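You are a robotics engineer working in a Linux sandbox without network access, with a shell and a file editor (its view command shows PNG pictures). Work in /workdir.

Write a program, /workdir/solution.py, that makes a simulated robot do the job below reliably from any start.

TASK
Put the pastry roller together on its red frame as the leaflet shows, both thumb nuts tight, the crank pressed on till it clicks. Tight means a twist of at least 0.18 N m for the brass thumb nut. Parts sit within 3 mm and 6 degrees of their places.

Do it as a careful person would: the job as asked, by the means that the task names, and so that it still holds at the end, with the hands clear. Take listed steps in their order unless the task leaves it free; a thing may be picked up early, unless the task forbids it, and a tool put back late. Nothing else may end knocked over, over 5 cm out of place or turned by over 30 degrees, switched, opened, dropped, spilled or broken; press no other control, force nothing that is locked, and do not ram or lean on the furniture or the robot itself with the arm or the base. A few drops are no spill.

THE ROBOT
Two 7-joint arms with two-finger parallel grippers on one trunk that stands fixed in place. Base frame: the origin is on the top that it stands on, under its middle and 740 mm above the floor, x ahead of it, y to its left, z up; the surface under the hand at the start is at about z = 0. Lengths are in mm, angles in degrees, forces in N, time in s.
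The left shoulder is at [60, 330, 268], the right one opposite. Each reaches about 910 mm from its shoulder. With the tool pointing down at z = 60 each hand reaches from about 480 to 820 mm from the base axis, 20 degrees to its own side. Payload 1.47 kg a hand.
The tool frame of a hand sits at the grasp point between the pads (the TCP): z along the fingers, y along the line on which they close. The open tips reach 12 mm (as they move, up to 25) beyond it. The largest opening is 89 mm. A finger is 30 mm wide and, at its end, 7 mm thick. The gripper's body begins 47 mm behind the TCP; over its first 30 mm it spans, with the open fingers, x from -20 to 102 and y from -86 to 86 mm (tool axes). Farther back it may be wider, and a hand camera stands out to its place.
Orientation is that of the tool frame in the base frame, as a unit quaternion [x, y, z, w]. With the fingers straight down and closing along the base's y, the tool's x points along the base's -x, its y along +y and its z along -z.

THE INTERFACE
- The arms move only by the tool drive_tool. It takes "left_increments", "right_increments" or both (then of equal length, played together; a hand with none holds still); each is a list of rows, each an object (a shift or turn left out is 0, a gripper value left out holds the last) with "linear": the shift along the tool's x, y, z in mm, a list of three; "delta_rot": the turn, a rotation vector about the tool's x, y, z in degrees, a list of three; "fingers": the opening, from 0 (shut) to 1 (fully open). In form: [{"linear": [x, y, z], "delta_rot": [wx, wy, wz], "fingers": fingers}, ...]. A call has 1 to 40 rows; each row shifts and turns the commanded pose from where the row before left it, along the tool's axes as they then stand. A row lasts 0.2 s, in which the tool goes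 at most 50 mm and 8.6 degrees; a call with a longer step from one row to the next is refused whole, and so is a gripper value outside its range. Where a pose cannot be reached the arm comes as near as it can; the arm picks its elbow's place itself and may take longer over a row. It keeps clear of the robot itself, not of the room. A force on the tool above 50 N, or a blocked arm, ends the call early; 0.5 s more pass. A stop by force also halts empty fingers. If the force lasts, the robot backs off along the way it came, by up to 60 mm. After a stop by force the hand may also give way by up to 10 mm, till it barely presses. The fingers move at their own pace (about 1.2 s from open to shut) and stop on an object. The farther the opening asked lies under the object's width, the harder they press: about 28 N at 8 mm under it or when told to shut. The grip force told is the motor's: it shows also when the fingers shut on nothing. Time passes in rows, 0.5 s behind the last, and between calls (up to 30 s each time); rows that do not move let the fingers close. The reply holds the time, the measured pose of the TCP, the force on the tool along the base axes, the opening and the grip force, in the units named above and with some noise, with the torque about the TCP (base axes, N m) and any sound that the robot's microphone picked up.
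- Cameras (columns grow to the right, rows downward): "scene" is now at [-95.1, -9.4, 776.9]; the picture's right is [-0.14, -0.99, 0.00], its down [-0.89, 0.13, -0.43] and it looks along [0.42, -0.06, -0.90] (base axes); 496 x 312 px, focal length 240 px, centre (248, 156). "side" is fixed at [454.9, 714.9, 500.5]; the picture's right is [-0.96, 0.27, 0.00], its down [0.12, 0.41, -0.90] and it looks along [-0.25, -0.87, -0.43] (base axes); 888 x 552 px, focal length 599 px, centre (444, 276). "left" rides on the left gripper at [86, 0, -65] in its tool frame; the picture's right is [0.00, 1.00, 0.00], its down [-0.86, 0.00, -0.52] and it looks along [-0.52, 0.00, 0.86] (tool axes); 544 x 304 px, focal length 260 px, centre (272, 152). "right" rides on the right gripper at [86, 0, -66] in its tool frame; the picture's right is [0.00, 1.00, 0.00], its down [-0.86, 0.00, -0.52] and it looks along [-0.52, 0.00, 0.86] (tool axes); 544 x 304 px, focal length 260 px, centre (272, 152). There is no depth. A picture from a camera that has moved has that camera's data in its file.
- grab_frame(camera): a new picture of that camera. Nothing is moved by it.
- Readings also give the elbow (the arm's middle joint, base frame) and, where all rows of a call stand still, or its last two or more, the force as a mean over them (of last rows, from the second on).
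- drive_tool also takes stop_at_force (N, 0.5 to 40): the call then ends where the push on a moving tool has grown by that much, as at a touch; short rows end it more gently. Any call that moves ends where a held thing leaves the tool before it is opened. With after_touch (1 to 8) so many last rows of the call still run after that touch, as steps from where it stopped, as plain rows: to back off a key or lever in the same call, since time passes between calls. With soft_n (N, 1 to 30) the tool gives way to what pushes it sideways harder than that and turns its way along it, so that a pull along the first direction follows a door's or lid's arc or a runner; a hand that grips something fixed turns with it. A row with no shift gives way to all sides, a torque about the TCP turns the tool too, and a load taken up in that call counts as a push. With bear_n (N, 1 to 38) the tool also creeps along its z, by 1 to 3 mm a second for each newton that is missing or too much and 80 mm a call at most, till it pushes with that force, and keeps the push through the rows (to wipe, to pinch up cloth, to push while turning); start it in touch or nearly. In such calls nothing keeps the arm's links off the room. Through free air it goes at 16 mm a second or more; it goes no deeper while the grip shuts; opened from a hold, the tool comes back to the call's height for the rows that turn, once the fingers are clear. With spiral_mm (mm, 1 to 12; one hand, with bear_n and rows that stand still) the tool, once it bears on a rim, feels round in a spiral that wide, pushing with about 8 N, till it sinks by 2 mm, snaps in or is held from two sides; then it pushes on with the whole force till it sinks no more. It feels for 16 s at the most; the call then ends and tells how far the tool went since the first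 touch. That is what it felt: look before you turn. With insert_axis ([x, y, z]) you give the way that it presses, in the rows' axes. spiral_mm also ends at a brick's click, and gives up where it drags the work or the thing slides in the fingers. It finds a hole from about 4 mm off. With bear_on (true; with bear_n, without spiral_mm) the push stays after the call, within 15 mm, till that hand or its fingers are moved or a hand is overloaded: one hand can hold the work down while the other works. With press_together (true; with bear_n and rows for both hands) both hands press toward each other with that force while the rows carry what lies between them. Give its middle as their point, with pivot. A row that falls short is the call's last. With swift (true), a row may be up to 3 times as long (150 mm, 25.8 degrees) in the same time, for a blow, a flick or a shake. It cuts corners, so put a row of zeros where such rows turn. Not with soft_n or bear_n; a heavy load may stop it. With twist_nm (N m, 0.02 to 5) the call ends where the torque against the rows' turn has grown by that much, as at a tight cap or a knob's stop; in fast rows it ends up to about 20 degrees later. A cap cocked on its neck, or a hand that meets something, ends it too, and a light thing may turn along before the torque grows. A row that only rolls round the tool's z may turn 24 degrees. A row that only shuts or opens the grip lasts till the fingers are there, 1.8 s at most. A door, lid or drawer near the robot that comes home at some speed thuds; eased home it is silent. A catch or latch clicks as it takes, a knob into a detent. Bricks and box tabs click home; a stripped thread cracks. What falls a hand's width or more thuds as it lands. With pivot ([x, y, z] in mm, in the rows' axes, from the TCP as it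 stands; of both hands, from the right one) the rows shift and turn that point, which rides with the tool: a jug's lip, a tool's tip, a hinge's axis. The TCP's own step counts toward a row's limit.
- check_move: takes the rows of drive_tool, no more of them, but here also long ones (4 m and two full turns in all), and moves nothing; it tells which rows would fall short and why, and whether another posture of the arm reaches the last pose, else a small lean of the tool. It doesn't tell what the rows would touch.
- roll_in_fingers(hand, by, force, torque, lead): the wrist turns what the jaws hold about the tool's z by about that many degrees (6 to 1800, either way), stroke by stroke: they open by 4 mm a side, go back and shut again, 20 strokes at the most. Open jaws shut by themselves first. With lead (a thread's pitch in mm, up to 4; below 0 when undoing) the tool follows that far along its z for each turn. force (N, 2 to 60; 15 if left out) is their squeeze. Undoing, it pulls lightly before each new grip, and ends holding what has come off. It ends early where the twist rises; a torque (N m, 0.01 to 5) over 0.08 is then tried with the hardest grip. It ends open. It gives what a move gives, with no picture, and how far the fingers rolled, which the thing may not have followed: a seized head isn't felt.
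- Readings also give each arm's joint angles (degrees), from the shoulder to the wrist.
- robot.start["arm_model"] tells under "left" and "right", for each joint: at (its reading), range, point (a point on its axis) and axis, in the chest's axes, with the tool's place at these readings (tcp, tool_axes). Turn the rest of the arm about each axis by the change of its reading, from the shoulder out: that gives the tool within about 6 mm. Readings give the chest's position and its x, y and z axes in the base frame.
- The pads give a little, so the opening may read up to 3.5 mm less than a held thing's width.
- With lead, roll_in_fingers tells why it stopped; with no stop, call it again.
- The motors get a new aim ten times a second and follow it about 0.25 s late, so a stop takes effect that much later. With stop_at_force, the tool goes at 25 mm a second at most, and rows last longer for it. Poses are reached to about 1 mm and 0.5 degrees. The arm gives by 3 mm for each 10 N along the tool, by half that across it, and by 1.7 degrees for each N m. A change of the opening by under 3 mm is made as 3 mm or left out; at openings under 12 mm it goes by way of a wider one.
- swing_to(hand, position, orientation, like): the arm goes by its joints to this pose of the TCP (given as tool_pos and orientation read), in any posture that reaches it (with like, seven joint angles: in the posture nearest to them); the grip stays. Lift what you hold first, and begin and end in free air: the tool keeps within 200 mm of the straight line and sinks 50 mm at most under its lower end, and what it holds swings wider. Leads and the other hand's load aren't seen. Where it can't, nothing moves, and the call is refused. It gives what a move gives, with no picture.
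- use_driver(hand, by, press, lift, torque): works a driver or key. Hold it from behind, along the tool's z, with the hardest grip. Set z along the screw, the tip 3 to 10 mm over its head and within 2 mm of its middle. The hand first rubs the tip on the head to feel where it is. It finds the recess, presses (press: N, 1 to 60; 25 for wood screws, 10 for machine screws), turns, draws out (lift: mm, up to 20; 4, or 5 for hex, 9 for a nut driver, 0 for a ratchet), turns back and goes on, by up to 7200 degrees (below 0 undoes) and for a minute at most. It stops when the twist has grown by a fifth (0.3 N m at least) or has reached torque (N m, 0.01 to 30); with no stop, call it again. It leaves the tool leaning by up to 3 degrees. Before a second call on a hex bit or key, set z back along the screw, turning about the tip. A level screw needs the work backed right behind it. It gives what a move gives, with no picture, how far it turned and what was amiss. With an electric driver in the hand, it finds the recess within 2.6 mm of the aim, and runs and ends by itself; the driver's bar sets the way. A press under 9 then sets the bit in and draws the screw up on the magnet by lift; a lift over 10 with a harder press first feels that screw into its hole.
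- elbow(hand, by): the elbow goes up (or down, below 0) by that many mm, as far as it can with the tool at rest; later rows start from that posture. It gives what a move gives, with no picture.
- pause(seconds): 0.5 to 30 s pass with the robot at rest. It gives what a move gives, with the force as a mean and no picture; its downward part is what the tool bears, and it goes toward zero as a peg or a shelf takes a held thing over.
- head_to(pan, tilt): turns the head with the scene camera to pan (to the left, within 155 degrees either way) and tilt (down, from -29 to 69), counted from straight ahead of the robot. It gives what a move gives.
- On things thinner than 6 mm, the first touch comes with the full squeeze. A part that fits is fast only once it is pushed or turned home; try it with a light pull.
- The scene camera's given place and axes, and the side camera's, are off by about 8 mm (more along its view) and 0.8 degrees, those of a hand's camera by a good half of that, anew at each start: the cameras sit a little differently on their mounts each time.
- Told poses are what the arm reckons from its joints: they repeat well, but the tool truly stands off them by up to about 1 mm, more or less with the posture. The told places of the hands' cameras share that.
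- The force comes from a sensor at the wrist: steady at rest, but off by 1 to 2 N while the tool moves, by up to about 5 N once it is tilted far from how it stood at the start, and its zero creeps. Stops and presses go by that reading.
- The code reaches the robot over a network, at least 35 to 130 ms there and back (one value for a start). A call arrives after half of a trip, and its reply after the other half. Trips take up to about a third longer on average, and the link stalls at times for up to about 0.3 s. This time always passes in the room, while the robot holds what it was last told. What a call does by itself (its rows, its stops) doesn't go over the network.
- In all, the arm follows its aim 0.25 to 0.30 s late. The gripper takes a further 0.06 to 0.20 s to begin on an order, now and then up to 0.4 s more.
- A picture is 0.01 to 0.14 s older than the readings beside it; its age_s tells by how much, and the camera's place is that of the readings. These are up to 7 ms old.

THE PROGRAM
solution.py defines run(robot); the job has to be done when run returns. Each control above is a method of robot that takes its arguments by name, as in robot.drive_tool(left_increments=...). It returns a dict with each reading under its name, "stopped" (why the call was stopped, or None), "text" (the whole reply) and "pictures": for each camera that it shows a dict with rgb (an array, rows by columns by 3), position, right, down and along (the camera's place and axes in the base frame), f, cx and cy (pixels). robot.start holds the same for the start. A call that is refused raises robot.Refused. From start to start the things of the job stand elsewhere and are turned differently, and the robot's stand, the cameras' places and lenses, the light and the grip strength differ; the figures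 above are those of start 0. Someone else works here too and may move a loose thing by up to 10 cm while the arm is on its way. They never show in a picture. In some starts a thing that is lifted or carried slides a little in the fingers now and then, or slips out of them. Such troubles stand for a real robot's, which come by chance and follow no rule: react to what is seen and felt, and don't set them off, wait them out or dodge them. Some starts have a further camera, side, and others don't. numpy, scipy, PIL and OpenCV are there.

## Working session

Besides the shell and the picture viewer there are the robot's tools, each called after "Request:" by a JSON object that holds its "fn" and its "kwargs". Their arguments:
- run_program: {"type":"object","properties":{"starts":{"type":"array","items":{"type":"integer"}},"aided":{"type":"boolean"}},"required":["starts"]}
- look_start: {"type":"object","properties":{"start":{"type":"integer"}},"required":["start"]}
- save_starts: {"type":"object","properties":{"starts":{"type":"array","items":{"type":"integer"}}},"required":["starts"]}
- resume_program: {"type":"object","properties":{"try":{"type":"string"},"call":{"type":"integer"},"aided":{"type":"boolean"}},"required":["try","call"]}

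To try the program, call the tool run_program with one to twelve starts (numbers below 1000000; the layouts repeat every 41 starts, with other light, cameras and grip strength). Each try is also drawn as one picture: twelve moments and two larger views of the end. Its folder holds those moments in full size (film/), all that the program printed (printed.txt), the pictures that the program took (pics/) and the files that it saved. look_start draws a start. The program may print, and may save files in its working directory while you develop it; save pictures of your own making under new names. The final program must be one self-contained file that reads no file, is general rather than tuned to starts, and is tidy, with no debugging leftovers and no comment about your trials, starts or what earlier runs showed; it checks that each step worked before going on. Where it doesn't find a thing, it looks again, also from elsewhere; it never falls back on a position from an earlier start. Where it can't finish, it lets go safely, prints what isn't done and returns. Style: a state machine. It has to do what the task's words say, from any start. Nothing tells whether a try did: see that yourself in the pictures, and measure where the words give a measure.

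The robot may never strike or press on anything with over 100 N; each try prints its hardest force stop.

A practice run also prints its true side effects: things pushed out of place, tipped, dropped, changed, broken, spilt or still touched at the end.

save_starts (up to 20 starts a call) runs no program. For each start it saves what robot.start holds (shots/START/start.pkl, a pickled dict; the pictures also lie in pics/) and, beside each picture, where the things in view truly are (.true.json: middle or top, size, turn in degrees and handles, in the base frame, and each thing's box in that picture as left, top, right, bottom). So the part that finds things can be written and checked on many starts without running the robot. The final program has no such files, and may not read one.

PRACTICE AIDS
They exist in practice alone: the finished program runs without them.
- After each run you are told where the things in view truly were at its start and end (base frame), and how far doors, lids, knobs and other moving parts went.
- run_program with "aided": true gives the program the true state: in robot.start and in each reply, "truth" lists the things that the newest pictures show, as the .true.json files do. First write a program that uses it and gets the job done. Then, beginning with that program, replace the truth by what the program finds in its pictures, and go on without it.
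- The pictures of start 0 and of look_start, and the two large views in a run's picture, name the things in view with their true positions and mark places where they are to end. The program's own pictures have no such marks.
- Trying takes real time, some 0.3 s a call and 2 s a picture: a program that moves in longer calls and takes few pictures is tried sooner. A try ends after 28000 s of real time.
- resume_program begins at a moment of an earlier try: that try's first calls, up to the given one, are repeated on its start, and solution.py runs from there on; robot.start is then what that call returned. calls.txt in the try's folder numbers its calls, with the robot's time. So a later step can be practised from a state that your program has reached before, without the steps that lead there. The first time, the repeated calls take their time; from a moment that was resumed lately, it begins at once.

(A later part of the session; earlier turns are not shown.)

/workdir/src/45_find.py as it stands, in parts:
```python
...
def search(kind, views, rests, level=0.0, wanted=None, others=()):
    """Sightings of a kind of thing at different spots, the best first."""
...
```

Request:
{"fn": "run_program", "kwargs": {"starts": [1,2,3,4,5,6,7,8], "aided": true}}

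```text
start 1: the program ran to its end; ended at 1103 s after 574 calls; force stops 0; side effects: none; picture: runs/026_start1/film.png
truly, at the start (base frame, mm): bearing block middle [204.0, 18.0, 15.0], turned 146.0 degrees; bearing block middle [301.0, 177.0, 15.0], turned 15.0 degrees; roller spacer middle [458.0, -81.0, 5.0], turned 179.0 degrees; bearing block middle [88.0, 213.0, 15.0], turned -140.0 degrees; bearing block middle [171.0, 204.0, 15.0], turned 123.0 degrees; roller spacer middle [236.0, 303.0, 5.0], turned -79.0 degrees; wooden drive roller middle [285.0, -159.0, 18.0], turned -89.0 degrees; white top roller middle [380.0, -233.0, 18.0], turned -93.0 degrees; roller bridge middle [439.0, 80.0, 12.0], turned -76.0 degrees; feed chute middle [194.0, -274.0, 9.0], turned 92.0 degrees; brass thumb nut middle [379.0, 341.0, 9.0], turned 140.0 degrees; brass thumb nut middle [511.0, 288.0, 9.0], turned 18.0 degrees; roller crank middle [417.0, -314.0, 10.0], turned -14.0 degrees; pink tiffin tier middle [325.0, -510.0, 15.0], turned 0.0 degrees; pastry roller leaflet middle [607.0, -11.0, 133.0], turned -91.0 degrees; blue tiffin lid middle [325.0, -638.0, 14.0], turned 0.0 degrees
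truly, at the end (base frame, mm): bearing block middle [341.0, 60.0, 70.0], turned 90.0 degrees; bearing block middle [341.0, -80.0, 70.0], turned -90.0 degrees; roller spacer middle [340.0, 60.0, 89.0], turned -89.0 degrees; bearing block middle [340.0, -80.0, 109.0], turned 90.0 degrees; bearing block middle [340.0, 60.0, 109.0], turned -90.0 degrees; roller spacer middle [341.0, -80.0, 89.0], turned -90.0 degrees; wooden drive roller middle [341.0, -18.0, 80.0], turned -180.0 degrees; white top roller middle [339.0, -10.0, 118.0], turned 0.0 degrees; roller bridge middle [339.0, -10.0, 136.0], turned -90.0 degrees; feed chute middle [284.0, -11.0, 102.0], turned 90.0 degrees; brass thumb nut middle [360.0, -80.0, 157.0], turned -5.0 degrees; brass thumb nut middle [320.0, 60.0, 157.0], turned -156.0 degrees; roller crank middle [340.0, -126.0, 54.0], turned -180.0 degrees; stamp spring middle [390.0, 590.0, 11.0], turned -90.0 degrees; blue tiffin lid middle [325.0, -638.0, 14.0], turned 0.0 degrees; stamp spring middle [390.0, 662.0, 11.0], turned -90.0 degrees
[571] t=1096 == withdraw (crank)
  [572] travel right [ 300. -700.  330.] 207
clock 1103.2 real 1348 cpu 37

start 2: the program ran to its end; ended at 1076 s after 530 calls; force stops 0; side effects: none; picture: runs/026_start2/film.png
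truly, at the start (base frame, mm): bearing block middle [154.0, -195.0, 15.0], turned -41.0 degrees; bearing block middle [160.0, -102.0, 15.0], turned -127.0 degrees; roller spacer middle [466.0, -312.0, 5.0], turned 62.0 degrees; bearing block middle [205.0, -423.0, 15.0], turned -19.0 degrees; bearing block middle [181.0, 69.0, 15.0], turned -90.0 degrees; roller spacer middle [294.0, -84.0, 5.0], turned -16.0 degrees; wooden drive roller middle [361.0, -410.0, 18.0], turned -95.0 degrees; white top roller middle [358.0, -485.0, 18.0], turned -93.0 degrees; roller bridge middle [406.0, -71.0, 12.0], turned 139.0 degrees; feed chute middle [154.0, -530.0, 9.0], turned -99.0 degrees; brass thumb nut middle [159.0, -260.0, 9.0], turned -121.0 degrees; brass thumb nut middle [543.0, 75.0, 9.0], turned -157.0 degrees; roller crank middle [415.0, -575.0, 10.0], turned -15.0 degrees; pastry roller leaflet middle [622.0, -263.0, 133.0], turned -91.0 degrees
truly, at the end (base frame, mm): bearing block middle [340.0, -190.0, 109.0], turned 90.0 degrees; bearing block middle [340.0, -330.0, 70.0], turned 90.0 degrees; roller spacer middle [340.0, -330.0, 89.0], turned -90.0 degrees; bearing block middle [340.0, -329.0, 109.0], turned 90.0 degrees; bearing block middle [340.0, -190.0, 70.0], turned -90.0 degrees; roller spacer middle [340.0, -190.0, 89.0], turned -90.0 degrees; wooden drive roller middle [340.0, -268.0, 79.0], turned 180.0 degrees; white top roller middle [339.0, -260.0, 118.0], turned 0.0 degrees; roller bridge middle [340.0, -260.0, 136.0], turned -90.0 degrees; feed chute middle [284.0, -260.0, 102.0], turned 90.0 degrees; brass thumb nut middle [360.0, -330.0, 157.0], turned 81.0 degrees; brass thumb nut middle [320.0, -190.0, 157.0], turned 179.0 degrees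; roller crank middle [338.0, -376.0, 54.0], turned 180.0 degrees; pink tiffin tier middle [325.0, -760.0, 15.0], turned 0.0 degrees; stamp spring middle [390.0, 412.0, 11.0], turned -90.0 degrees; stamp spring middle [390.0, 340.0, 11.0], turned -90.0 degrees
[528] t=1072 == withdraw (crank)
  [529] travel right [ 300. -700.  330.] 211
clock 1075.9 real 1303 cpu 28

start 3: the program ran to its end; ended at 257 s after 154 calls; force stops 0; side effects: none; picture: runs/026_start3/film.png
truly, at the start (base frame, mm): bearing block middle [249.0, -205.0, 15.0], turned 116.0 degrees; bearing block middle [352.0, -115.0, 15.0], turned 89.0 degrees; roller spacer middle [188.0, -415.0, 5.0], turned 85.0 degrees; bearing block middle [219.0, -43.0, 15.0], turned 63.0 degrees; bearing block middle [433.0, -294.0, 15.0], turned -115.0 degrees; roller spacer middle [138.0, -249.0, 5.0], turned -178.0 degrees; wooden drive roller middle [335.0, -510.0, 18.0], turned -79.0 degrees; white top roller middle [407.0, -596.0, 18.0], turned -96.0 degrees; roller bridge middle [466.0, -176.0, 12.0], turned -90.0 degrees; feed chute middle [97.0, -622.0, 9.0], turned 54.0 degrees; brass thumb nut middle [561.0, -95.0, 9.0], turned 106.0 degrees; brass thumb nut middle [289.0, -148.0, 9.0], turned 26.0 degrees; roller crank middle [335.0, -693.0, 10.0], turned 2.0 degrees; yellow stamp shell middle [360.0, 70.0, 17.0], turned -90.0 degrees; green stamp shell middle [440.0, 70.0, 17.0], turned -100.0 degrees; orange stamp shell middle [280.0, 70.0, 17.0], turned -82.0 degrees
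truly, at the end (base frame, mm): bearing block middle [249.0, -205.0, 15.0], turned 116.0 degrees; bearing block middle [217.0, -636.0, 15.0], turned -60.0 degrees; roller spacer middle [188.0, -415.0, 5.0], turned 85.0 degrees; bearing block middle [219.0, -43.0, 15.0], turned 63.0 degrees; bearing block middle [433.0, -294.0, 15.0], turned -115.0 degrees; roller spacer middle [138.0, -249.0, 5.0], turned -178.0 degrees; wooden drive roller middle [335.0, -510.0, 18.0], turned -79.0 degrees; white top roller middle [407.0, -596.0, 18.0], turned -96.0 degrees; roller bridge middle [466.0, -176.0, 12.0], turned -90.0 degrees; feed chute middle [97.0, -622.0, 9.0], turned 54.0 degrees; brass thumb nut middle [561.0, -95.0, 9.0], turned 106.0 degrees; brass thumb nut middle [289.0, -148.0, 9.0], turned 26.0 degrees; roller crank middle [335.0, -693.0, 10.0], turned 2.0 degrees; stamp spring middle [390.0, 312.0, 11.0], turned -90.0 degrees; green stamp plunger middle [280.0, 410.0, 34.0], turned -78.0 degrees; orange stamp plunger middle [360.0, 410.0, 34.0], turned -70.0 degrees
Not done: chute
Not done: crank
clock 257.4 real 337 cpu 6

start 4: the program ran to its end; ended at 1014 s after 488 calls; force stops 0; side effects: none; picture: runs/026_start4/film.png
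truly, at the start (base frame, mm): bearing block middle [172.0, -44.0, 15.0], turned -2.0 degrees; bearing block middle [194.0, -128.0, 15.0], turned -112.0 degrees; roller spacer middle [457.0, 123.0, 5.0], turned 55.0 degrees; bearing block middle [440.0, 28.0, 15.0], turned -137.0 degrees; bearing block middle [163.0, 43.0, 15.0], turned -143.0 degrees; roller spacer middle [469.0, -59.0, 5.0], turned 49.0 degrees; wooden drive roller middle [346.0, -194.0, 18.0], turned -87.0 degrees; white top roller middle [400.0, -283.0, 18.0], turned -86.0 degrees; roller bridge middle [141.0, 193.0, 12.0], turned -107.0 degrees; feed chute middle [228.0, -330.0, 9.0], turned 20.0 degrees; brass thumb nut middle [280.0, 180.0, 9.0], turned -97.0 degrees; brass thumb nut middle [259.0, 274.0, 9.0], turned -45.0 degrees; roller crank middle [455.0, -373.0, 10.0], turned 14.0 degrees; pastry roller leaflet middle [623.0, -39.0, 133.0], turned -91.0 degrees
truly, at the end (base frame, mm): bearing block middle [340.0, 10.0, 109.0], turned 90.0 degrees; bearing block middle [340.0, -130.0, 109.0], turned -90.0 degrees; roller spacer middle [340.0, 10.0, 89.0], turned 90.0 degrees; bearing block middle [341.0, 10.0, 70.0], turned -90.0 degrees; bearing block middle [341.0, -130.0, 70.0], turned 90.0 degrees; roller spacer middle [340.0, -130.0, 89.0], turned -90.0 degrees; wooden drive roller middle [341.0, -68.0, 79.0], turned -180.0 degrees; white top roller middle [340.0, -60.0, 118.0], turned 0.0 degrees; roller bridge middle [341.0, -60.0, 136.0], turned -90.0 degrees; feed chute middle [284.0, -60.0, 102.0], turned 90.0 degrees; brass thumb nut middle [320.0, 10.0, 157.0], turned 137.0 degrees; brass thumb nut middle [360.0, -130.0, 157.0], turned -150.0 degrees; roller crank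 middle [339.0, -176.0, 54.0], turned -180.0 degrees; blue tiffin lid middle [325.0, -688.0, 14.0], turned 0.0 degrees; stamp spring middle [390.0, 612.0, 11.0], turned -90.0 degrees; stamp spring middle [390.0, 540.0, 11.0], turned -90.0 degrees
[485] t=1008 == withdraw (crank)
  [486] travel right [ 300. -700.  330.] 207
clock 1014.2 real 1203 cpu 28

start 5: the program ran to its end; ended at 464 s after 316 calls; force stops 0; side effects: none; picture: runs/026_start5/film.png
truly, at the start (base frame, mm): bearing block middle [173.0, -123.0, 15.0], turned 128.0 degrees; bearing block middle [208.0, 153.0, 15.0], turned -69.0 degrees; roller spacer middle [174.0, 64.0, 5.0], turned -120.0 degrees; bearing block middle [433.0, -113.0, 15.0], turned 160.0 degrees; bearing block middle [380.0, 147.0, 15.0], turned -58.0 degrees; roller spacer middle [386.0, 71.0, 5.0], turned 2.0 degrees; wooden drive roller middle [374.0, -266.0, 18.0], turned -85.0 degrees; white top roller middle [354.0, -338.0, 18.0], turned -81.0 degrees; roller bridge middle [484.0, 151.0, 12.0], turned -91.0 degrees; feed chute middle [518.0, -500.0, 9.0], turned -75.0 degrees; brass thumb nut middle [416.0, -27.0, 9.0], turned -163.0 degrees; brass thumb nut middle [210.0, -61.0, 9.0], turned 155.0 degrees; roller crank middle [323.0, -423.0, 10.0], turned 3.0 degrees; pink tiffin tier middle [325.0, -610.0, 15.0], turned 0.0 degrees; blue tiffin lid middle [325.0, -738.0, 14.0], turned 0.0 degrees; green tiffin tier middle [145.0, -610.0, 15.0], turned 0.0 degrees
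truly, at the end (base frame, mm): bearing block middle [340.0, -180.0, 70.0], turned 90.0 degrees; bearing block middle [340.0, -40.0, 109.0], turned -91.0 degrees; roller spacer middle [340.0, -40.0, 90.0], turned 90.0 degrees; bearing block middle [340.0, -40.0, 70.0], turned 90.0 degrees; bearing block middle [407.0, 152.0, 7.0], turned -113.0 degrees; roller spacer middle [340.0, -180.0, 90.0], turned -89.0 degrees; wooden drive roller middle [340.0, -119.0, 80.0], turned -180.0 degrees; white top roller middle [354.0, -338.0, 18.0], turned -81.0 degrees; roller bridge middle [484.0, 151.0, 12.0], turned -91.0 degrees; feed chute middle [518.0, -500.0, 9.0], turned -75.0 degrees; brass thumb nut middle [416.0, -27.0, 9.0], turned -163.0 degrees; brass thumb nut middle [210.0, -61.0, 9.0], turned 155.0 degrees; roller crank middle [323.0, -423.0, 10.0], turned 3.0 degrees; stamp spring middle [390.0, 562.0, 11.0], turned -90.0 degrees; stamp spring middle [390.0, 490.0, 11.0], turned -90.0 degrees; blue tiffin lid middle [325.0, -738.0, 14.0], turned 0.0 degrees
Not done: chute
Not done: crank
clock 464.3 real 565 cpu 20

start 6: the program ran to its end; ended at 1066 s after 507 calls; force stops 0; side effects: none; picture: runs/026_start6/film.png
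truly, at the start (base frame, mm): bearing block middle [183.0, -203.0, 15.0], turned 65.0 degrees; bearing block middle [395.0, 217.0, 15.0], turned 14.0 degrees; roller spacer middle [418.0, 4.0, 5.0], turned 17.0 degrees; bearing block middle [153.0, 130.0, 15.0], turned -166.0 degrees; bearing block middle [219.0, 80.0, 15.0], turned -117.0 degrees; roller spacer middle [488.0, -2.0, 5.0], turned 174.0 degrees; wooden drive roller middle [377.0, -210.0, 18.0], turned -90.0 degrees; white top roller middle [358.0, -293.0, 18.0], turned -74.0 degrees; roller bridge middle [468.0, 243.0, 12.0], turned -97.0 degrees; feed chute middle [146.0, -99.0, 9.0], turned 100.0 degrees; brass thumb nut middle [208.0, 214.0, 9.0], turned -162.0 degrees; brass thumb nut middle [233.0, 140.0, 9.0], turned -130.0 degrees; roller crank middle [319.0, -392.0, 10.0], turned 15.0 degrees; pink tiffin tier middle [325.0, -560.0, 15.0], turned 0.0 degrees; pastry roller leaflet middle [622.0, -71.0, 133.0], turned -89.0 degrees; green tiffin tier middle [145.0, -560.0, 15.0], turned 0.0 degrees
truly, at the end (base frame, mm): bearing block middle [341.0, -130.0, 109.0], turned -90.0 degrees; bearing block middle [340.0, -130.0, 70.0], turned -90.0 degrees; roller spacer middle [341.0, -130.0, 89.0], turned -90.0 degrees; bearing block middle [341.0, 10.0, 109.0], turned -90.0 degrees; bearing block middle [340.0, 10.0, 70.0], turned 90.0 degrees; roller spacer middle [340.0, 10.0, 89.0], turned 90.0 degrees; wooden drive roller middle [340.0, -68.0, 79.0], turned -180.0 degrees; white top roller middle [341.0, -60.0, 118.0], turned 0.0 degrees; roller bridge middle [340.0, -60.0, 136.0], turned -90.0 degrees; feed chute middle [284.0, -60.0, 102.0], turned 90.0 degrees; brass thumb nut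 middle [360.0, -130.0, 157.0], turned 8.0 degrees; brass thumb nut middle [320.0, 10.0, 157.0], turned 114.0 degrees; roller crank middle [338.0, -176.0, 54.0], turned 180.0 degrees; blue tiffin lid middle [325.0, -688.0, 14.0], turned 0.0 degrees; green stamp plunger middle [280.0, 710.0, 34.0], turned -78.0 degrees; orange stamp plunger middle [360.0, 710.0, 34.0], turned -70.0 degrees
[504] t=1061 == withdraw (crank)
  [505] travel right [ 300. -700.  330.] 207
clock 1066.3 real 1349 cpu 23

start 7: the program ran to its end; ended at 518 s after 352 calls; force stops 0; side effects: none; picture: runs/026_start7/film.png
truly, at the start (base frame, mm): bearing block middle [308.0, 179.0, 15.0], turned -6.0 degrees; bearing block middle [153.0, 188.0, 15.0], turned -179.0 degrees; roller spacer middle [433.0, -147.0, 5.0], turned 161.0 degrees; bearing block middle [213.0, -82.0, 15.0], turned -178.0 degrees; bearing block middle [417.0, -39.0, 15.0], turned 40.0 degrees; roller spacer middle [543.0, 197.0, 5.0], turned 173.0 degrees; wooden drive roller middle [392.0, -234.0, 18.0], turned -96.0 degrees; white top roller middle [399.0, -302.0, 18.0], turned -86.0 degrees; roller bridge middle [463.0, 150.0, 12.0], turned 92.0 degrees; feed chute middle [119.0, -170.0, 9.0], turned -79.0 degrees; brass thumb nut middle [335.0, 72.0, 9.0], turned -174.0 degrees; brass thumb nut middle [421.0, 19.0, 9.0], turned -114.0 degrees; roller crank middle [491.0, -388.0, 10.0], turned -18.0 degrees; pastry roller leaflet middle [624.0, -74.0, 133.0], turned -91.0 degrees; pink tiffin tier middle [325.0, -560.0, 15.0], turned 0.0 degrees; blue tiffin lid middle [325.0, -688.0, 14.0], turned 0.0 degrees
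truly, at the end (base frame, mm): bearing block middle [339.0, -130.0, 70.0], turned -90.0 degrees; bearing block middle [153.0, 188.0, 15.0], turned -179.0 degrees; roller spacer middle [433.0, -147.0, 5.0], turned 161.0 degrees; bearing block middle [213.0, -82.0, 15.0], turned -178.0 degrees; bearing block middle [340.0, 10.0, 70.0], turned 90.0 degrees; roller spacer middle [543.0, 197.0, 5.0], turned 173.0 degrees; wooden drive roller middle [158.0, 31.0, 18.0], turned -30.0 degrees; white top roller middle [399.0, -302.0, 18.0], turned -86.0 degrees; roller bridge middle [463.0, 150.0, 12.0], turned 92.0 degrees; feed chute middle [119.0, -170.0, 9.0], turned -79.0 degrees; brass thumb nut middle [335.0, 72.0, 9.0], turned -174.0 degrees; brass thumb nut middle [421.0, 19.0, 9.0], turned -114.0 degrees; roller crank middle [491.0, -388.0, 10.0], turned -18.0 degrees; blue tiffin lid middle [325.0, -688.0, 14.0], turned 0.0 degrees; green stamp plunger middle [280.0, 710.0, 34.0], turned -78.0 degrees; orange stamp plunger middle [360.0, 710.0, 34.0], turned -70.0 degrees
Not done: chute
Not done: crank
clock 518.4 real 623 cpu 20

start 8: the program ran to its end; ended at 1077 s after 534 calls; force stops 0; side effects: none; picture: runs/026_start8/film.png
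truly, at the start (base frame, mm): bearing block middle [173.0, 1.0, 15.0], turned -12.0 degrees; bearing block middle [478.0, 295.0, 15.0], turned -117.0 degrees; roller spacer middle [456.0, 21.0, 5.0], turned 162.0 degrees; bearing block middle [220.0, -75.0, 15.0], turned 3.0 degrees; bearing block middle [109.0, 149.0, 15.0], turned 136.0 degrees; roller spacer middle [202.0, 158.0, 5.0], turned 43.0 degrees; wooden drive roller middle [393.0, -169.0, 18.0], turned -90.0 degrees; white top roller middle [406.0, -232.0, 18.0], turned -98.0 degrees; roller bridge middle [335.0, 259.0, 12.0], turned 36.0 degrees; feed chute middle [116.0, -226.0, 9.0], turned 171.0 degrees; brass thumb nut middle [260.0, 145.0, 9.0], turned -83.0 degrees; brass thumb nut middle [179.0, 238.0, 9.0], turned 102.0 degrees; roller crank middle [448.0, -331.0, 10.0], turned -5.0 degrees; pastry roller leaflet middle [604.0, -8.0, 133.0], turned -91.0 degrees; pink tiffin tier middle [325.0, -510.0, 15.0], turned 0.0 degrees
truly, at the end (base frame, mm): bearing block middle [340.0, 61.0, 70.0], turned -90.0 degrees; bearing block middle [340.0, -81.0, 70.0], turned 90.0 degrees; roller spacer middle [340.0, 61.0, 89.0], turned 90.0 degrees; bearing block middle [341.0, -80.0, 109.0], turned 90.0 degrees; bearing block middle [341.0, 60.0, 109.0], turned 90.0 degrees; roller spacer middle [340.0, -81.0, 89.0], turned 90.0 degrees; wooden drive roller middle [340.0, -17.0, 80.0], turned -180.0 degrees; white top roller middle [340.0, -10.0, 118.0], turned 0.0 degrees; roller bridge middle [340.0, -10.0, 136.0], turned -90.0 degrees; feed chute middle [283.0, -9.0, 102.0], turned 90.0 degrees; brass thumb nut middle [320.0, 60.0, 157.0], turned 157.0 degrees; brass thumb nut middle [360.0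, -80.0, 157.0], turned 148.0 degrees; roller crank middle [345.0, -126.0, 54.0], turned 0.0 degrees; stamp spring middle [390.0, 590.0, 11.0], turned -90.0 degrees; blue tiffin lid middle [325.0, -638.0, 14.0], turned 0.0 degrees; stamp spring middle [390.0, 662.0, 11.0], turned -90.0 degrees
[531] t=1071 == withdraw (crank)
  [532] travel right [ 300. -700.  330.] 207
clock 1077.3 real 1224 cpu 34
```

```bash
cd /workdir; cat > dev/tr.py <<'E'
import sys,glob,re
# troubles and slides of a batch
for d in sorted(glob.glob(f'/workdir/runs/{sys.argv[1]}_*'),key=lambda s:int(s.split('start')[1])):
    L=open(d+'/out.txt').read().splitlines(); last=0; out=[]; nd=[l for l in L if l.startswith('Not done')]
    for l in L:
        m=re.match(r'\s*\[(\d+)\]',l)
        if m: last=m.group(1)
        if l.startswith('Not done'): continue
        if not m and not l.startswith('clock'): out.append(f'[{last}] '+l[:130])
        elif 'TEXT' in l and re.search('leant|heard|limit|blocked|touch(ed|es)',l) and 'heard: snap' not in l: out.append(l.strip()[:130])
    print(d.split('/')[-1],L[-1][:30],'NOT DONE from '+nd[0][10:] if nd else 'done','relays',sum('== set_down' in l for l in L),'feels',sum(' feel ' in l for l in L),'finds',sum('== find' in l for l in L))
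    for o in out[:int(sys.argv[2]) if len(sys.argv)>2 else 14]: print('    ',o)
E
python3 dev/tr.py 026
```

```text
026_start1 clock 1103.2 real 1348 cpu 37 done relays 2 feels 3 finds 3
     [413] TEXT heard: thud
     [413] right thumb nut: the left arm: stopped in row 7 (left hand): the held thing left the tool; the commanded pose is now the measured 
     [415] right thumb nut: it slipped out of the fingers
     [430] right thumb nut: the fingers did not close on it
     [489] chute: the left arm: stopped in row 4 (left hand): the held thing left the tool; the commanded pose is now the measured one
     [491] chute: it slipped out of the fingers
026_start2 clock 1075.9 real 1303 cpu 28 done relays 3 feels 2 finds 0
     [362] left thumb nut: the fingers met something on the way down
     [369] left thumb nut: the fingers met something on the way down
     [376] left thumb nut: the fingers met something on the way down
     [383] left thumb nut: the fingers met something on the way down
026_start3 clock 257.4 real 337 cpu 6 NOT DONE from lower left block relays 2 feels 2 finds 3
     [30] TEXT the left forearm leant on something, up to 24 N
     [30] TEXT stopped in row 9 (left hand): the arm was blocked; the commanded pose is now the measured one
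     [30] lower left block: the left arm: stopped in row 9 (left hand): the arm was blocked; the commanded pose is now the measured one
     [32] TEXT the left forearm leant on something, up to 60 N
     [32] TEXT stopped in row 11 (left hand): the arm was blocked (forearm on something outside); the commanded pose is now the measure
     [32] lower left block: the left arm: stopped in row 11 (left hand): the arm was blocked (forearm on something outside); the commanded p
     [82] lower left block: it does not go on
     [105] lower left block: the right arm: stopped in row 4 (right hand): the held thing left the tool; the commanded pose is now the measur
     [107] lower left block: it slipped out of the fingers
     [139] lower left block: it does not go on
     [150] lower left block: it has been tried too often
026_start4 clock 1014.2 real 1203 cpu 28 done relays 2 feels 2 finds 1
     [100] wooden roller: no hand can get at it
026_start5 clock 464.3 real 565 cpu 20 NOT DONE from upper right block relays 0 feels 1 finds 6
     [90] lower right block: the left arm: stopped in row 4 (left hand): the held thing left the tool; the commanded pose is now the measure
     [92] lower right block: it slipped out of the fingers
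     [174] left spacer: the fingers did not close on it
     [274] upper right block: no hand can get at it
     [285] upper right block: no hand can get at it
     [294] upper right block: no hand can get at it
     [303] upper right block: no hand can get at it
     [312] upper right block: no hand can get at it
026_start6 clock 1066.3 real 1349 cpu 23 done relays 1 feels 3 finds 1
     [358] left thumb nut: the fingers did not close on it
026_start7 clock 518.4 real 623 cpu 20 NOT DONE from wooden roller relays 1 feels 1 finds 3
     [195] wooden roller: it is not to be found
     [291] wooden roller: it is not to be found
     [337] wooden roller: it does not go on
     [348] wooden roller: it has been tried too often
026_start8 clock 1077.3 real 1224 cpu 34 done relays 3 feels 2 finds 2
     [348] left thumb nut: the fingers did not close on it
     [463] TEXT heard: thud
     [463] chute: the right arm: stopped in row 9 (right hand): the held thing left the tool; the commanded pose is now the measured one
     [465] chute: it slipped out of the fingers
```

```bash
cd /workdir; grep -v "changed by as much\|approached as far" runs/026_start3/out.txt | grep -v sighting | cut -c1-190 | sed -n 1,60p
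```

```text
[0] t=0 == survey (lower left block)
[12] t=18 == calibrate (lower left block)
  [13] travel right [ 300. -700.  330.] 278
  [15] travel left [ 286.84 -314.96  246.69] 278
  [20] travel left [ 302.29 -330.01  251.92] 247
  [24] travel left [ 318.1  -314.61  249.55] 252
  [28] travel left [310. 330. 330.] 250
  [30] TEXT the left forearm leant on something, up to 24 N
  [30] TEXT stopped in row 9 (left hand): the arm was blocked; the commanded pose is now the measured one
lower left block: the left arm: stopped in row 9 (left hand): the arm was blocked; the commanded pose is now the measured one
[30] t=45 == recover (lower left block)
[31] t=46 == survey (lower left block)
  [32] TEXT the left forearm leant on something, up to 60 N
  [32] TEXT hardest press of base, trunk or arm so far: 60 N
  [32] TEXT stopped in row 11 (left hand): the arm was blocked (forearm on something outside); the commanded pose is now the measured one
lower left block: the left arm: stopped in row 11 (left hand): the arm was blocked (forearm on something outside); the commanded pose is now the measured one
[32] t=50 == recover (lower left block)
  [33] TEXT hardest press of base, trunk or arm so far: 60 N
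[33] t=52 == choose (lower left block)
[33] t=52 == find (lower left block)
  [34] travel left [ 425.93 -315.5   218.97] 301
  [35] TEXT hardest press of base, trunk or arm so far: 60 N
  [36] TEXT hardest press of base, trunk or arm so far: 60 N
  [38] travel left [ 446.85 -294.91  217.12] 219
  [39] TEXT hardest press of base, trunk or arm so far: 60 N
  [40] TEXT hardest press of base, trunk or arm so far: 60 N
  [41] TEXT hardest press of base, trunk or arm so far: 60 N
  [42] TEXT hardest press of base, trunk or arm so far: 60 N
[43] t=69 == choose (lower left block)
  [43] try lower left block True right 1.03 [ 435.05 -288.62   15.  ] [-0. -0. -1.] 32
  [44] travel left [310. 330. 330.] 218
  [45] TEXT hardest press of base, trunk or arm so far: 60 N
  [46] TEXT hardest press of base, trunk or arm so far: 60 N
  [47] TEXT hardest press of base, trunk or arm so far: 60 N
  [48] travel right [ 435.05 -288.62  148.  ] 330
  [49] TEXT hardest press of base, trunk or arm so far: 60 N
  [50] TEXT hardest press of base, trunk or arm so far: 60 N
[50] t=84 == approach (lower left block)
  [51] confirm bearing block [ 433.82 -283.22   15.  ] [-1.23  5.4   0.   -0.    0.   -3.76] [0.03 0.27 0.09 1.   0.06 0.69]
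  [52] TEXT hardest press of base, trunk or arm so far: 60 N
[52] t=85 == choose (lower left block)
[52] t=85 == find (lower left block)
  [53] travel right [ 450.75 -288.62  216.  ] 148
  [54] TEXT hardest press of base, trunk or arm so far: 60 N
  [56] travel right [ 435.05 -304.32  216.  ] 216
  [57] TEXT hardest press of base, trunk or arm so far: 60 N
  [58] TEXT hardest press of base, trunk or arm so far: 60 N
[59] t=93 == choose (lower left block)
  [59] try lower left block True right 1.04 [ 350.74 -112.16   15.  ] [ 0.  0. -1.] 32
  [60] travel right [ 350.74 -112.16  148.  ] 216
  [61] TEXT hardest press of base, trunk or arm so far: 60 N
  [62] TEXT hardest press of base, trunk or arm so far: 60 N
[62] t=99 == approach (lower left block)
  [63] confirm bearing block [ 350.19 -117.59   14.92] [-0.55 -5.42 -0.08  0.   -0.    4.41] [0.36 0.4  0.2  1.   0.72 0.98]
  [64] TEXT hardest press of base, trunk or arm so far: 60 N
  [65] confirm bearing block [ 345.51 -118.34   14.66] [-4.68 -0.76 -0.34 -0.    0.   -2.34] [0.48 0.48 0.48 1.   0.76 1.  ]
  [66] TEXT hardest press of base, trunk or arm so far: 60 N
  [67] TEXT hardest press of base, trunk or arm so far: 60 N
  [67] at grasp [ 0.69 -0.05 -0.2 ] [ 0.3 -0.2  0.1]
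[67] t=105 == grasp (lower left block)
```

```bash
cd /workdir; ls; ls src dev runs; wc -l src/*.py solution.py; nproc
```

```text
dev
pics
runs
shots
solution.py
src
start0
dev:
base.py
build.py
e1.py
e2.py
e3.py
e_survey.py
ed.py
exp.py
g1.py
g2.py
g3.py
geo.py
kin0.py
kin1.py
lab.py
logwrap.py
mont.py
par.pkl
par2.pkl
plotlay.py
show.py
t_cal.py
t_find.py
t_fing.py
t_grips.py
t_map.py
t_plan.py
tr.py
truth.py
v.py
x.py

runs:
002_start1
004_start0
005_start0
006_start0
007_start0
008_start0
009_start1
009_start3
009_start4
010_start0
011_start0
012_start0
013_start0
014_start0
015_start0
016_start10
016_start13
016_start18
016_start2
016_start22
016_start27
016_start3
016_start30
016_start5
016_start7
017_start0
017_start1
017_start2
018_start2
019_start0
019_start1
019_start2
019_start3
020_start0
020_start2
020_start4
020_start5
021_start0
022_start0
023_start0
024_start0
025_start0
026_start1
026_start2
026_start3
026_start4
026_start5
026_start6
026_start7
026_start8

src:
00_head.py
10_pose.py
20_solids.py
30_things.py
40_vision.py
45_find.py
50_arm.py
60_room.py
70_plan.py
80_job.py
    12 src/00_head.py
    67 src/10_pose.py
   173 src/20_solids.py
   146 src/30_things.py
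   187 src/40_vision.py
   131 src/45_find.py
   181 src/50_arm.py
   120 src/60_room.py
   217 src/70_plan.py
   491 src/80_job.py
  1783 solution.py
  3508 total
2
```

```bash
cd /workdir; cat src/00_head.py src/10_pose.py src/20_solids.py src/30_things.py
```

```text
"""Assembles the pastry roller on its red frame, step by step as its leaflet shows.

Lengths are in mm, angles in degrees and forces in N.  A pose is a 4 x 4 matrix.
"""
import functools
import itertools
import math

import cv2
import numpy as np
from scipy.spatial.transform import Rotation


# ---------------------------------------------------------------- poses

X, Y, Z = np.eye(3)


def pose(position=(0, 0, 0), turn=None):
    matrix = np.eye(4)
    matrix[:3, 3] = position
    if turn is not None:
        matrix[:3, :3] = turn
    return matrix


def shift(x=0.0, y=0.0, z=0.0):
    return pose((x, y, z))


def spin(vector):
    """The pose that turns by a rotation vector."""
    return pose(turn=cv2.Rodrigues(np.radians(np.asarray(vector, float)))[0])


def nudge(six):
    """The pose with the given three shifts and rotation vector."""
    return shift(*six[:3]) @ spin(six[3:])


def flat(x, y, z, yaw):
    return shift(x, y, z) @ spin(Z * yaw)


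def inverse(matrix):
    return pose(-matrix[:3, :3].T @ matrix[:3, 3], matrix[:3, :3].T)


def carry(matrix, points):
    return np.asarray(points, float) @ matrix[:3, :3].T + matrix[:3, 3]


def turn_of(matrix):
    return Rotation.from_matrix(matrix[:3, :3]).as_rotvec(degrees=True)


def yaw_of(matrix):
    return math.degrees(math.atan2(matrix[1, 0], matrix[0, 0]))


def raised(matrix, height):
    return shift(z=max(height - matrix[2, 3], 0.0)) @ matrix


def norm(vectors):
    return np.sqrt(np.einsum("...i,...i->...", vectors, vectors))


def largest(vectors):
    return np.maximum(np.maximum(vectors[..., 0], vectors[..., 1]), vectors[..., 2])


def unit(vectors):
    return vectors / np.maximum(norm(vectors), 1e-9)[..., None]


def first_of(option):
    return option[0]


# ---------------------------------------------------------------- solids
#
# Every solid tells its edges as seen from an eye (points, tangents, the way out of the solid
# or zero at an inner edge, and which of them face the eye), whether it hides points from
# that eye, and how far points are from it.

SKIN = 0.35


def along(length, step):
    count = max(1, round(length / step))
    return (np.arange(count) + 0.5) / count


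def circle(centre, axis, radius, step):
    first = unit(np.cross(axis, X if abs(axis[0]) < 0.9 else Y))
    second = np.cross(axis, first)
    angle = 2 * np.pi * along(max(2 * np.pi * radius, 10 * step), step)[:, None]
    out = np.cos(angle) * first + np.sin(angle) * second
    return centre + radius * out, np.cross(axis, out), out


class Box:
    def __init__(self, xs, ys, zs, rounded=0.0):
        self.low, self.high = np.array([xs, ys, zs], float).T
        self.rounded = rounded
        self.sampled = {}

    def sample(self, step):
        axes, rows = np.eye(3), []
        middle, half = (self.low + self.high) / 2, (self.high - self.low) / 2
        for k, one, two in itertools.product(range(3), (-1, 1), (-1, 1)):
            first, second = one * axes[k - 1], two * axes[k - 2]
            for t in along(2 * half[k], step):
                point = middle + half * (first + second + (2 * t - 1) * axes[k])
                rows.append((point, axes[k], first, second))
        return np.array(rows).transpose(1, 0, 2)

    def edges(self, eye, step):
        if step not in self.sampled:
            self.sampled[step] = self.sample(step)
        points, tangents, first, second = self.sampled[step]
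        ray = eye - points
        sees_first, sees_second = np.sum(ray * first, 1) > 0, np.sum(ray * second, 1) > 0
        outline = sees_first != sees_second
        out = unit(np.cross(tangents, ray))
        out *= (np.sign(np.sum(out * (first + second), 1)) * outline)[:, None]
        if self.rounded:
            return points + self.rounded * (out - first - second), tangents, out, outline
        return points, tangents, out, sees_first | sees_second

    def hides(self, points, eye):
        ray, skin = eye - points + 1e-9, SKIN + 0.3 * self.rounded
        one, two = (self.low + skin - points) / ray, (self.high - skin - points) / ray
        enter, leave = largest(np.minimum(one, two)), -largest(-np.maximum(one, two))
        return (leave > np.maximum(enter, 0)) & (enter < 1)

    def distance(self, points):
        beyond = np.maximum(self.low - points, points - self.high)
        return norm(np.maximum(beyond, 0)) + np.minimum(largest(beyond), 0)

    def hull(self):
        return np.array(list(itertools.product(*zip(self.low, self.high))))


class Rod:
    def __init__(self, start, end, radius):
        self.start, self.end, self.radius = np.array(start, float), np.array(end, float), radius
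        self.length = norm(self.end - self.start)
        self.axis = (self.end - self.start) / self.length

    def edges(self, eye, step):
        pieces = []
        for centre, face in ((self.start, -self.axis), (self.end, self.axis)):
            points, tangents, radial = circle(centre, self.axis, self.radius, step)
            ray = eye - points
            sees_face, sees_side = ray @ face > 0, np.sum(ray * radial, 1) > 0
            out = unit(np.cross(tangents, ray))
            out *= (np.sign(np.sum(out * (radial + face), 1)) * (sees_face != sees_side))[:, None]
            pieces.append((points, tangents, out, sees_face | sees_side))
        toward = eye - self.start
        toward = toward - (toward @ self.axis) * self.axis
        cosine = min(1.0, self.radius / max(norm(toward), 1e-9))
        line = self.start + along(self.length, step)[:, None] * (self.end - self.start)
        ones = np.ones((len(line), 1))
        for side in (-1, 1):
            out = cosine * unit(toward) + side * math.sqrt(1 - cosine ** 2) * np.cross(self.axis, unit(toward))
            pieces.append((line + self.radius * out, ones * self.axis, ones * out, ones[:, 0] * cosine < 1))
        return [np.concatenate(column) for column in zip(*pieces)]

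    def hides(self, points, eye):
        offset, ray = points - self.start, eye - points
        height, climb = offset @ self.axis, ray @ self.axis + 1e-9
        offset, ray = offset - height[:, None] * self.axis, ray - climb[:, None] * self.axis
        a, b = np.sum(ray * ray, 1) + 1e-12, np.sum(offset * ray, 1)
        spread = b * b - a * (np.sum(offset * offset, 1) - (self.radius - SKIN) ** 2)
        root = np.sqrt(np.maximum(spread, 0))
        one, two = (SKIN - height) / climb, (self.length - SKIN - height) / climb
        enter = np.maximum((-b - root) / a, np.minimum(one, two))
        leave = np.minimum((-b + root) / a, np.maximum(one, two))
        return (spread > 0) & (leave > np.maximum(enter, 0)) & (enter < 1)

    def distance(self, points):
        offset = points - self.start
        height = offset @ self.axis
        beside = norm(offset - height[..., None] * self.axis) - self.radius
        beyond = np.maximum(-height, height - self.length)
        return np.hypot(np.maximum(beside, 0), np.maximum(beyond, 0)) + np.minimum(np.maximum(beside, beyond), 0)

    def hull(self):
        return np.concatenate([circle(centre, self.axis, self.radius, self.radius / 2.5)[0]
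                               for centre in (self.start, self.end)])


class Bore:
    """The rim of a hole in a face that looks along the axis."""

    def __init__(self, centre, axis, radius):
        self.centre, self.axis, self.radius = np.array(centre, float), np.array(axis, float), radius

    def edges(self, eye, step):
        points, tangents, _ = circle(self.centre, self.axis, self.radius, step * 0.7)
        return points, tangents, 0 * points, unit(eye - points) @ self.axis > 0.2


def upright(x, y, zs, radius):
    return Rod((x, y, zs[0]), (x, y, zs[1]), radius)


def lying(x, ys, z, radius):
    return Rod((x, ys[0], z), (x, ys[1], z), radius)


class Shape:
    """A rigid thing made of solids."""

    def __init__(self, solids, bores=()):
        self.solids, self.bores = list(solids), list(bores)
        hulls = [solid.hull() for solid in self.solids]
        self.hull, self.splits = np.concatenate(hulls), np.cumsum([len(hull) for hull in hulls])[:-1]
        self.middle = (self.hull.min(0) + self.hull.max(0)) / 2
        self.corners = np.array(list(itertools.product(*zip(self.hull.min(0), self.middle, self.hull.max(0)))))

    def hides(self, points, eye):
        return np.any([solid.hides(points, eye) for solid in self.solids], 0)

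    def distance(self, points):
        return np.min([solid.distance(points) for solid in self.solids], 0)

    def cloud(self, step):
        """Points that lie a step apart on the solids' surfaces."""
        clouds = []
        for solid in self.solids:
            hull = solid.hull()
            lines = [np.linspace(low, high, 1 + math.ceil((high - low) / step))
                     for low, high in zip(hull.min(0), hull.max(0))]
            points = np.stack(np.meshgrid(*lines), -1).reshape(-1, 3)
            clouds += [points[np.abs(solid.distance(points) + 0.4 * step) < 0.6 * step], hull]
        return np.concatenate(clouds)

    def edges(self, eye, step):
        """Points, tangents and outward directions of all edges, and which of them show."""
        pieces = [piece.edges(eye, step) for piece in self.solids + self.bores]
        points, tangents, out, shows = [np.concatenate(column) for column in zip(*pieces)]
        owner = np.concatenate([np.full(len(piece[0]), k) for k, piece in enumerate(pieces)])
        shows &= ~self.hides(points, eye)
        for k, solid in enumerate(self.solids):
            shows &= (owner == k) | (owner >= len(self.solids)) | (solid.distance(points) > SKIN)
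        beside = points + out
        out[self.hides(beside + 300 * unit(beside - eye), eye)] = 0
        return points, tangents, out, shows


# ---------------------------------------------------------------- the things of the job
#
# A part's own axes are the frame's when it is in place: the rollers lie along y, the crank is
# on the side of -y, the chute on the side of -x and z is up.

SIDE_Y, POST_X, POST_RADIUS = 70.0, 20.0, 4.0
DECK_Z, SHORT_POST_Z, STUD_Z = 55.0, 146.0, 162.0
PEG_X, PEG_Y, PEG_SHOULDER_Z, PEG_Z = -56.0, 40.0, 92.5, 99.0
BLOCK_HEIGHT, SPACER_HEIGHT, BRIDGE_HEIGHT, NUT_HEIGHT = 30.0, 9.0, 24.0, 18.0
NOTCH_Z, SHAFT_RADIUS, ROLLER_RADIUS = 20.3, 4.5, 18.0
STUB_ROOT_Y, STUB_END_Y, CRANK_THROW = -90.0, -100.0, 52.0


def pin(x, y, low, high, radius):
    return [upright(x, y, (low, high - 1.2), radius), upright(x, y, (high - 2.2, high), radius - 1.2)]


def post_height(x, y):
    return STUD_Z if x * y < 0 else SHORT_POST_Z


def link(y, height):
    """The two bosses that slide over a pair of posts, and their holes."""
    return ([upright(x, y, (0, height), 7.9) for x in (-POST_X, POST_X)],
            [Bore((x, y, height), Z, 4.4) for x in (-POST_X, POST_X)])


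def frame_shapes():
    body = [Box((-74.8, 44.8), (-99.8, 99.8), (0.3, 7), 0.5), Box((-65.5, 33.3), (-81.5, 81.5), (4, DECK_Z - 1), 2)]
    pins = []
    for side in (-1, 1):
        for x in (-POST_X, POST_X):
            pins += pin(x, side * SIDE_Y, DECK_Z - 3, post_height(x, side), POST_RADIUS - 0.1)
        pins += [upright(PEG_X, side * PEG_Y, (DECK_Z - 3, PEG_SHOULDER_Z), 5.9)]
        pins += pin(PEG_X, side * PEG_Y, PEG_SHOULDER_Z - 3, PEG_Z, 3)
    return Shape(body), Shape(pins)


def block_shape():
    bosses, holes = link(0, BLOCK_HEIGHT)
    web = [Box((-20, 20), (-7, 7), (0, NOTCH_Z))]
    web += [Box(xs, (-7, 7), (0, BLOCK_HEIGHT)) for xs in ((-20, -5.5), (5.5, 20))]
    return Shape(bosses + web, holes)


def spacer_shape():
    bosses, holes = link(0, SPACER_HEIGHT)
    return Shape(bosses + [Box((-20, 20), (-7, 7), (0, SPACER_HEIGHT))], holes)


def bridge_shape():
    solids, holes = [Box((-10.6, 10.6), (-SIDE_Y, SIDE_Y), (16, BRIDGE_HEIGHT - 0.2))], []
    for y in (-SIDE_Y, SIDE_Y):
        bosses, bores = link(y, BRIDGE_HEIGHT)
        solids += bosses + [Box((-20, 20), (y - 7, y + 7), (0, BRIDGE_HEIGHT))]
        holes += bores
    return Shape(solids, holes)


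def roller_shape(driven):
    solids = [lying(0, (-60.2, 60.2), 0, ROLLER_RADIUS),
              lying(0, (STUB_ROOT_Y if driven else -81, 81), 0, SHAFT_RADIUS)]
    return Shape(solids + [lying(0, (STUB_END_Y, STUB_ROOT_Y + 1), 0, 3)] * driven)


def chute_shape():
    walls = [Box((-27, 27), ys, (0, 18)) for ys in ((-56, -52.5), (52.5, 56))]
    return Shape([Box((-27, 27), (-56, 56), (0, 4))] + walls, [Bore((0, y, 4), Z, 3.5) for y in (-PEG_Y, PEG_Y)])


def nut_shape():
    return Shape([upright(0, 0, (0, 7), 8), upright(0, 0, (6.3, NUT_HEIGHT - 0.7), 12.8)],
                 [Bore((0, 0, NUT_HEIGHT), Z, 4)])


def crank_shape():
    return Shape([lying(0, (-18, 0), 0, 9.8), Box((0, 58), (-18, -12), (-5.5, 5.5)),
                  lying(CRANK_THROW, (-52, -18), 0, 9.8), lying(CRANK_THROW, (-56, -51), 0, 7)],
                 [Bore((0, 0, 0), Y, 3.6)])


def tip_reach(opening):
    """How far the finger tips stand beyond the TCP."""
    return math.sqrt(59.0 ** 2 - (opening / 2 - 7.5) ** 2) - 34.0


def finger_solids(opening):
    gap, tip = opening / 2, tip_reach(opening)
    steps = ((7.5, 0, 17), (11.5, 17, 38), (17, 38, 50), (30, 50, 58), (58 - 0.37 * gap, 58, 110))
    return [Box((-15, 15), sorted((side * gap, side * (gap + thickness))), (tip - back, tip - front))
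            for side in (-1, 1) for thickness, front, back in steps]


@functools.cache
def hand_shape(opening):
    """The gripper with its camera, and the room that they sweep as they back off."""
    return Shape(finger_solids(opening) + [
        Box((-21, 21), (-50, 50), (-77, -47)), Box((-38, 38), (-53, 53), (-160, -77)),
        Box((-62, -35), (-19, 19), (-200, -77)), Box((68, 104), (-17, 17), (-200, -48)),
        Box((30, 80), (-9, 9), (-200, -70)), upright(0, 0, (-290, -160), 46)])


class Kind:
    """A kind of thing.

    It is told by the colour of its mark, which is all of it or some of it.  Its rests are the
    ways it can lie on a top, the right way up first.  Its twins are the turns after which it
    looks the same.  A pinch is a point in it and the line on which the jaws close there.
    """

    def __init__(self, name, shape, colour, pinches=(), mark=None, toppled=(), twins=(Z * 180,), inner=0.2):
        self.name, self.shape, self.colour, self.pinches, self.mark = name, shape, colour, pinches, mark or shape
        self.inner, self.cloud = inner, shape.cloud(4.0 if pinches else 6.0)
        turned = [np.eye(4)] + [spin(vector) for vector in toppled]
        self.rests = [shift(z=-carry(turn, shape.hull)[:, 2].min()) @ turn for turn in turned]
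        self.twins = [np.eye(4)] + [spin(vector) for vector in twins]
        self.reversible = any(np.allclose(twin, spin(Z * 180)) for twin in self.twins)

    def skin(self):
        return self.shape.cloud(0.9)

    def rest_of(self, place):
        """The number of the rest that a place comes nearest to, and the twin after which it does."""
        options = [(-round(rest[2, :3] @ (place @ twin)[2, :3], 3), number, twin)
                   for twin in self.twins for number, rest in enumerate(self.rests)]
        return min(options, key=first_of)[1:]


FRAME_BODY, FRAME_PINS = frame_shapes()
FRAME = Kind("frame", Shape(FRAME_BODY.solids + FRAME_PINS.solids), "red", mark=FRAME_BODY, twins=())
ROLLED = (Y * 11, Y * -11)
BLOCK = Kind("bearing block", block_shape(), "dark", [((0, 0, 15), Y), ((0, 0, 15), X)], toppled=(X * 90, X * 180))
SPACER = Kind("spacer", spacer_shape(), "blue", [((0, 0, 4.5), Y), ((0, 0, 4.5), X)], toppled=(X * 90,))
DRIVE_ROLLER = Kind("wooden roller", roller_shape(True), "pale", [((0, y, 0), X) for y in (0, -12, 12)],
                    mark=Shape([lying(0, (STUB_END_Y, -61), 0, 3.5), lying(0, (61, 81), 0, 3.5)]), twins=ROLLED)
TOP_ROLLER = Kind("white roller", roller_shape(False), "pale", [((0, y, 0), X) for y in (0, -12, 12)],
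                  twins=[Z * 180, *ROLLED, *(turn_of(spin(Z * 180) @ spin(vector)) for vector in ROLLED)])
BRIDGE = Kind("bridge", bridge_shape(), "pale", [((0, 0, 20), X), ((-16, SIDE_Y, 12), Y)], toppled=(Y * 90, Y * 180))
NUT = Kind("thumb nut", nut_shape(), "gold", [((0, 0, 12), Y)], toppled=(Y * 90, Y * 180),
           twins=[Z * angle for angle in range(30, 360, 30)], inner=0.5)
CHUTE = Kind("chute", chute_shape(), "pale", [((0, 54.25, 12), Y), ((-16, 54.25, 12), Y), ((0, 0, 2), X)],
             toppled=(Y * 90, Y * 180))
CRANK = Kind("crank", crank_shape(), "red", [((26, -15, 0), Y), ((CRANK_THROW, -37, 0), X)],
             mark=Shape(crank_shape().solids[2:]), toppled=(X * 180,), twins=())
```

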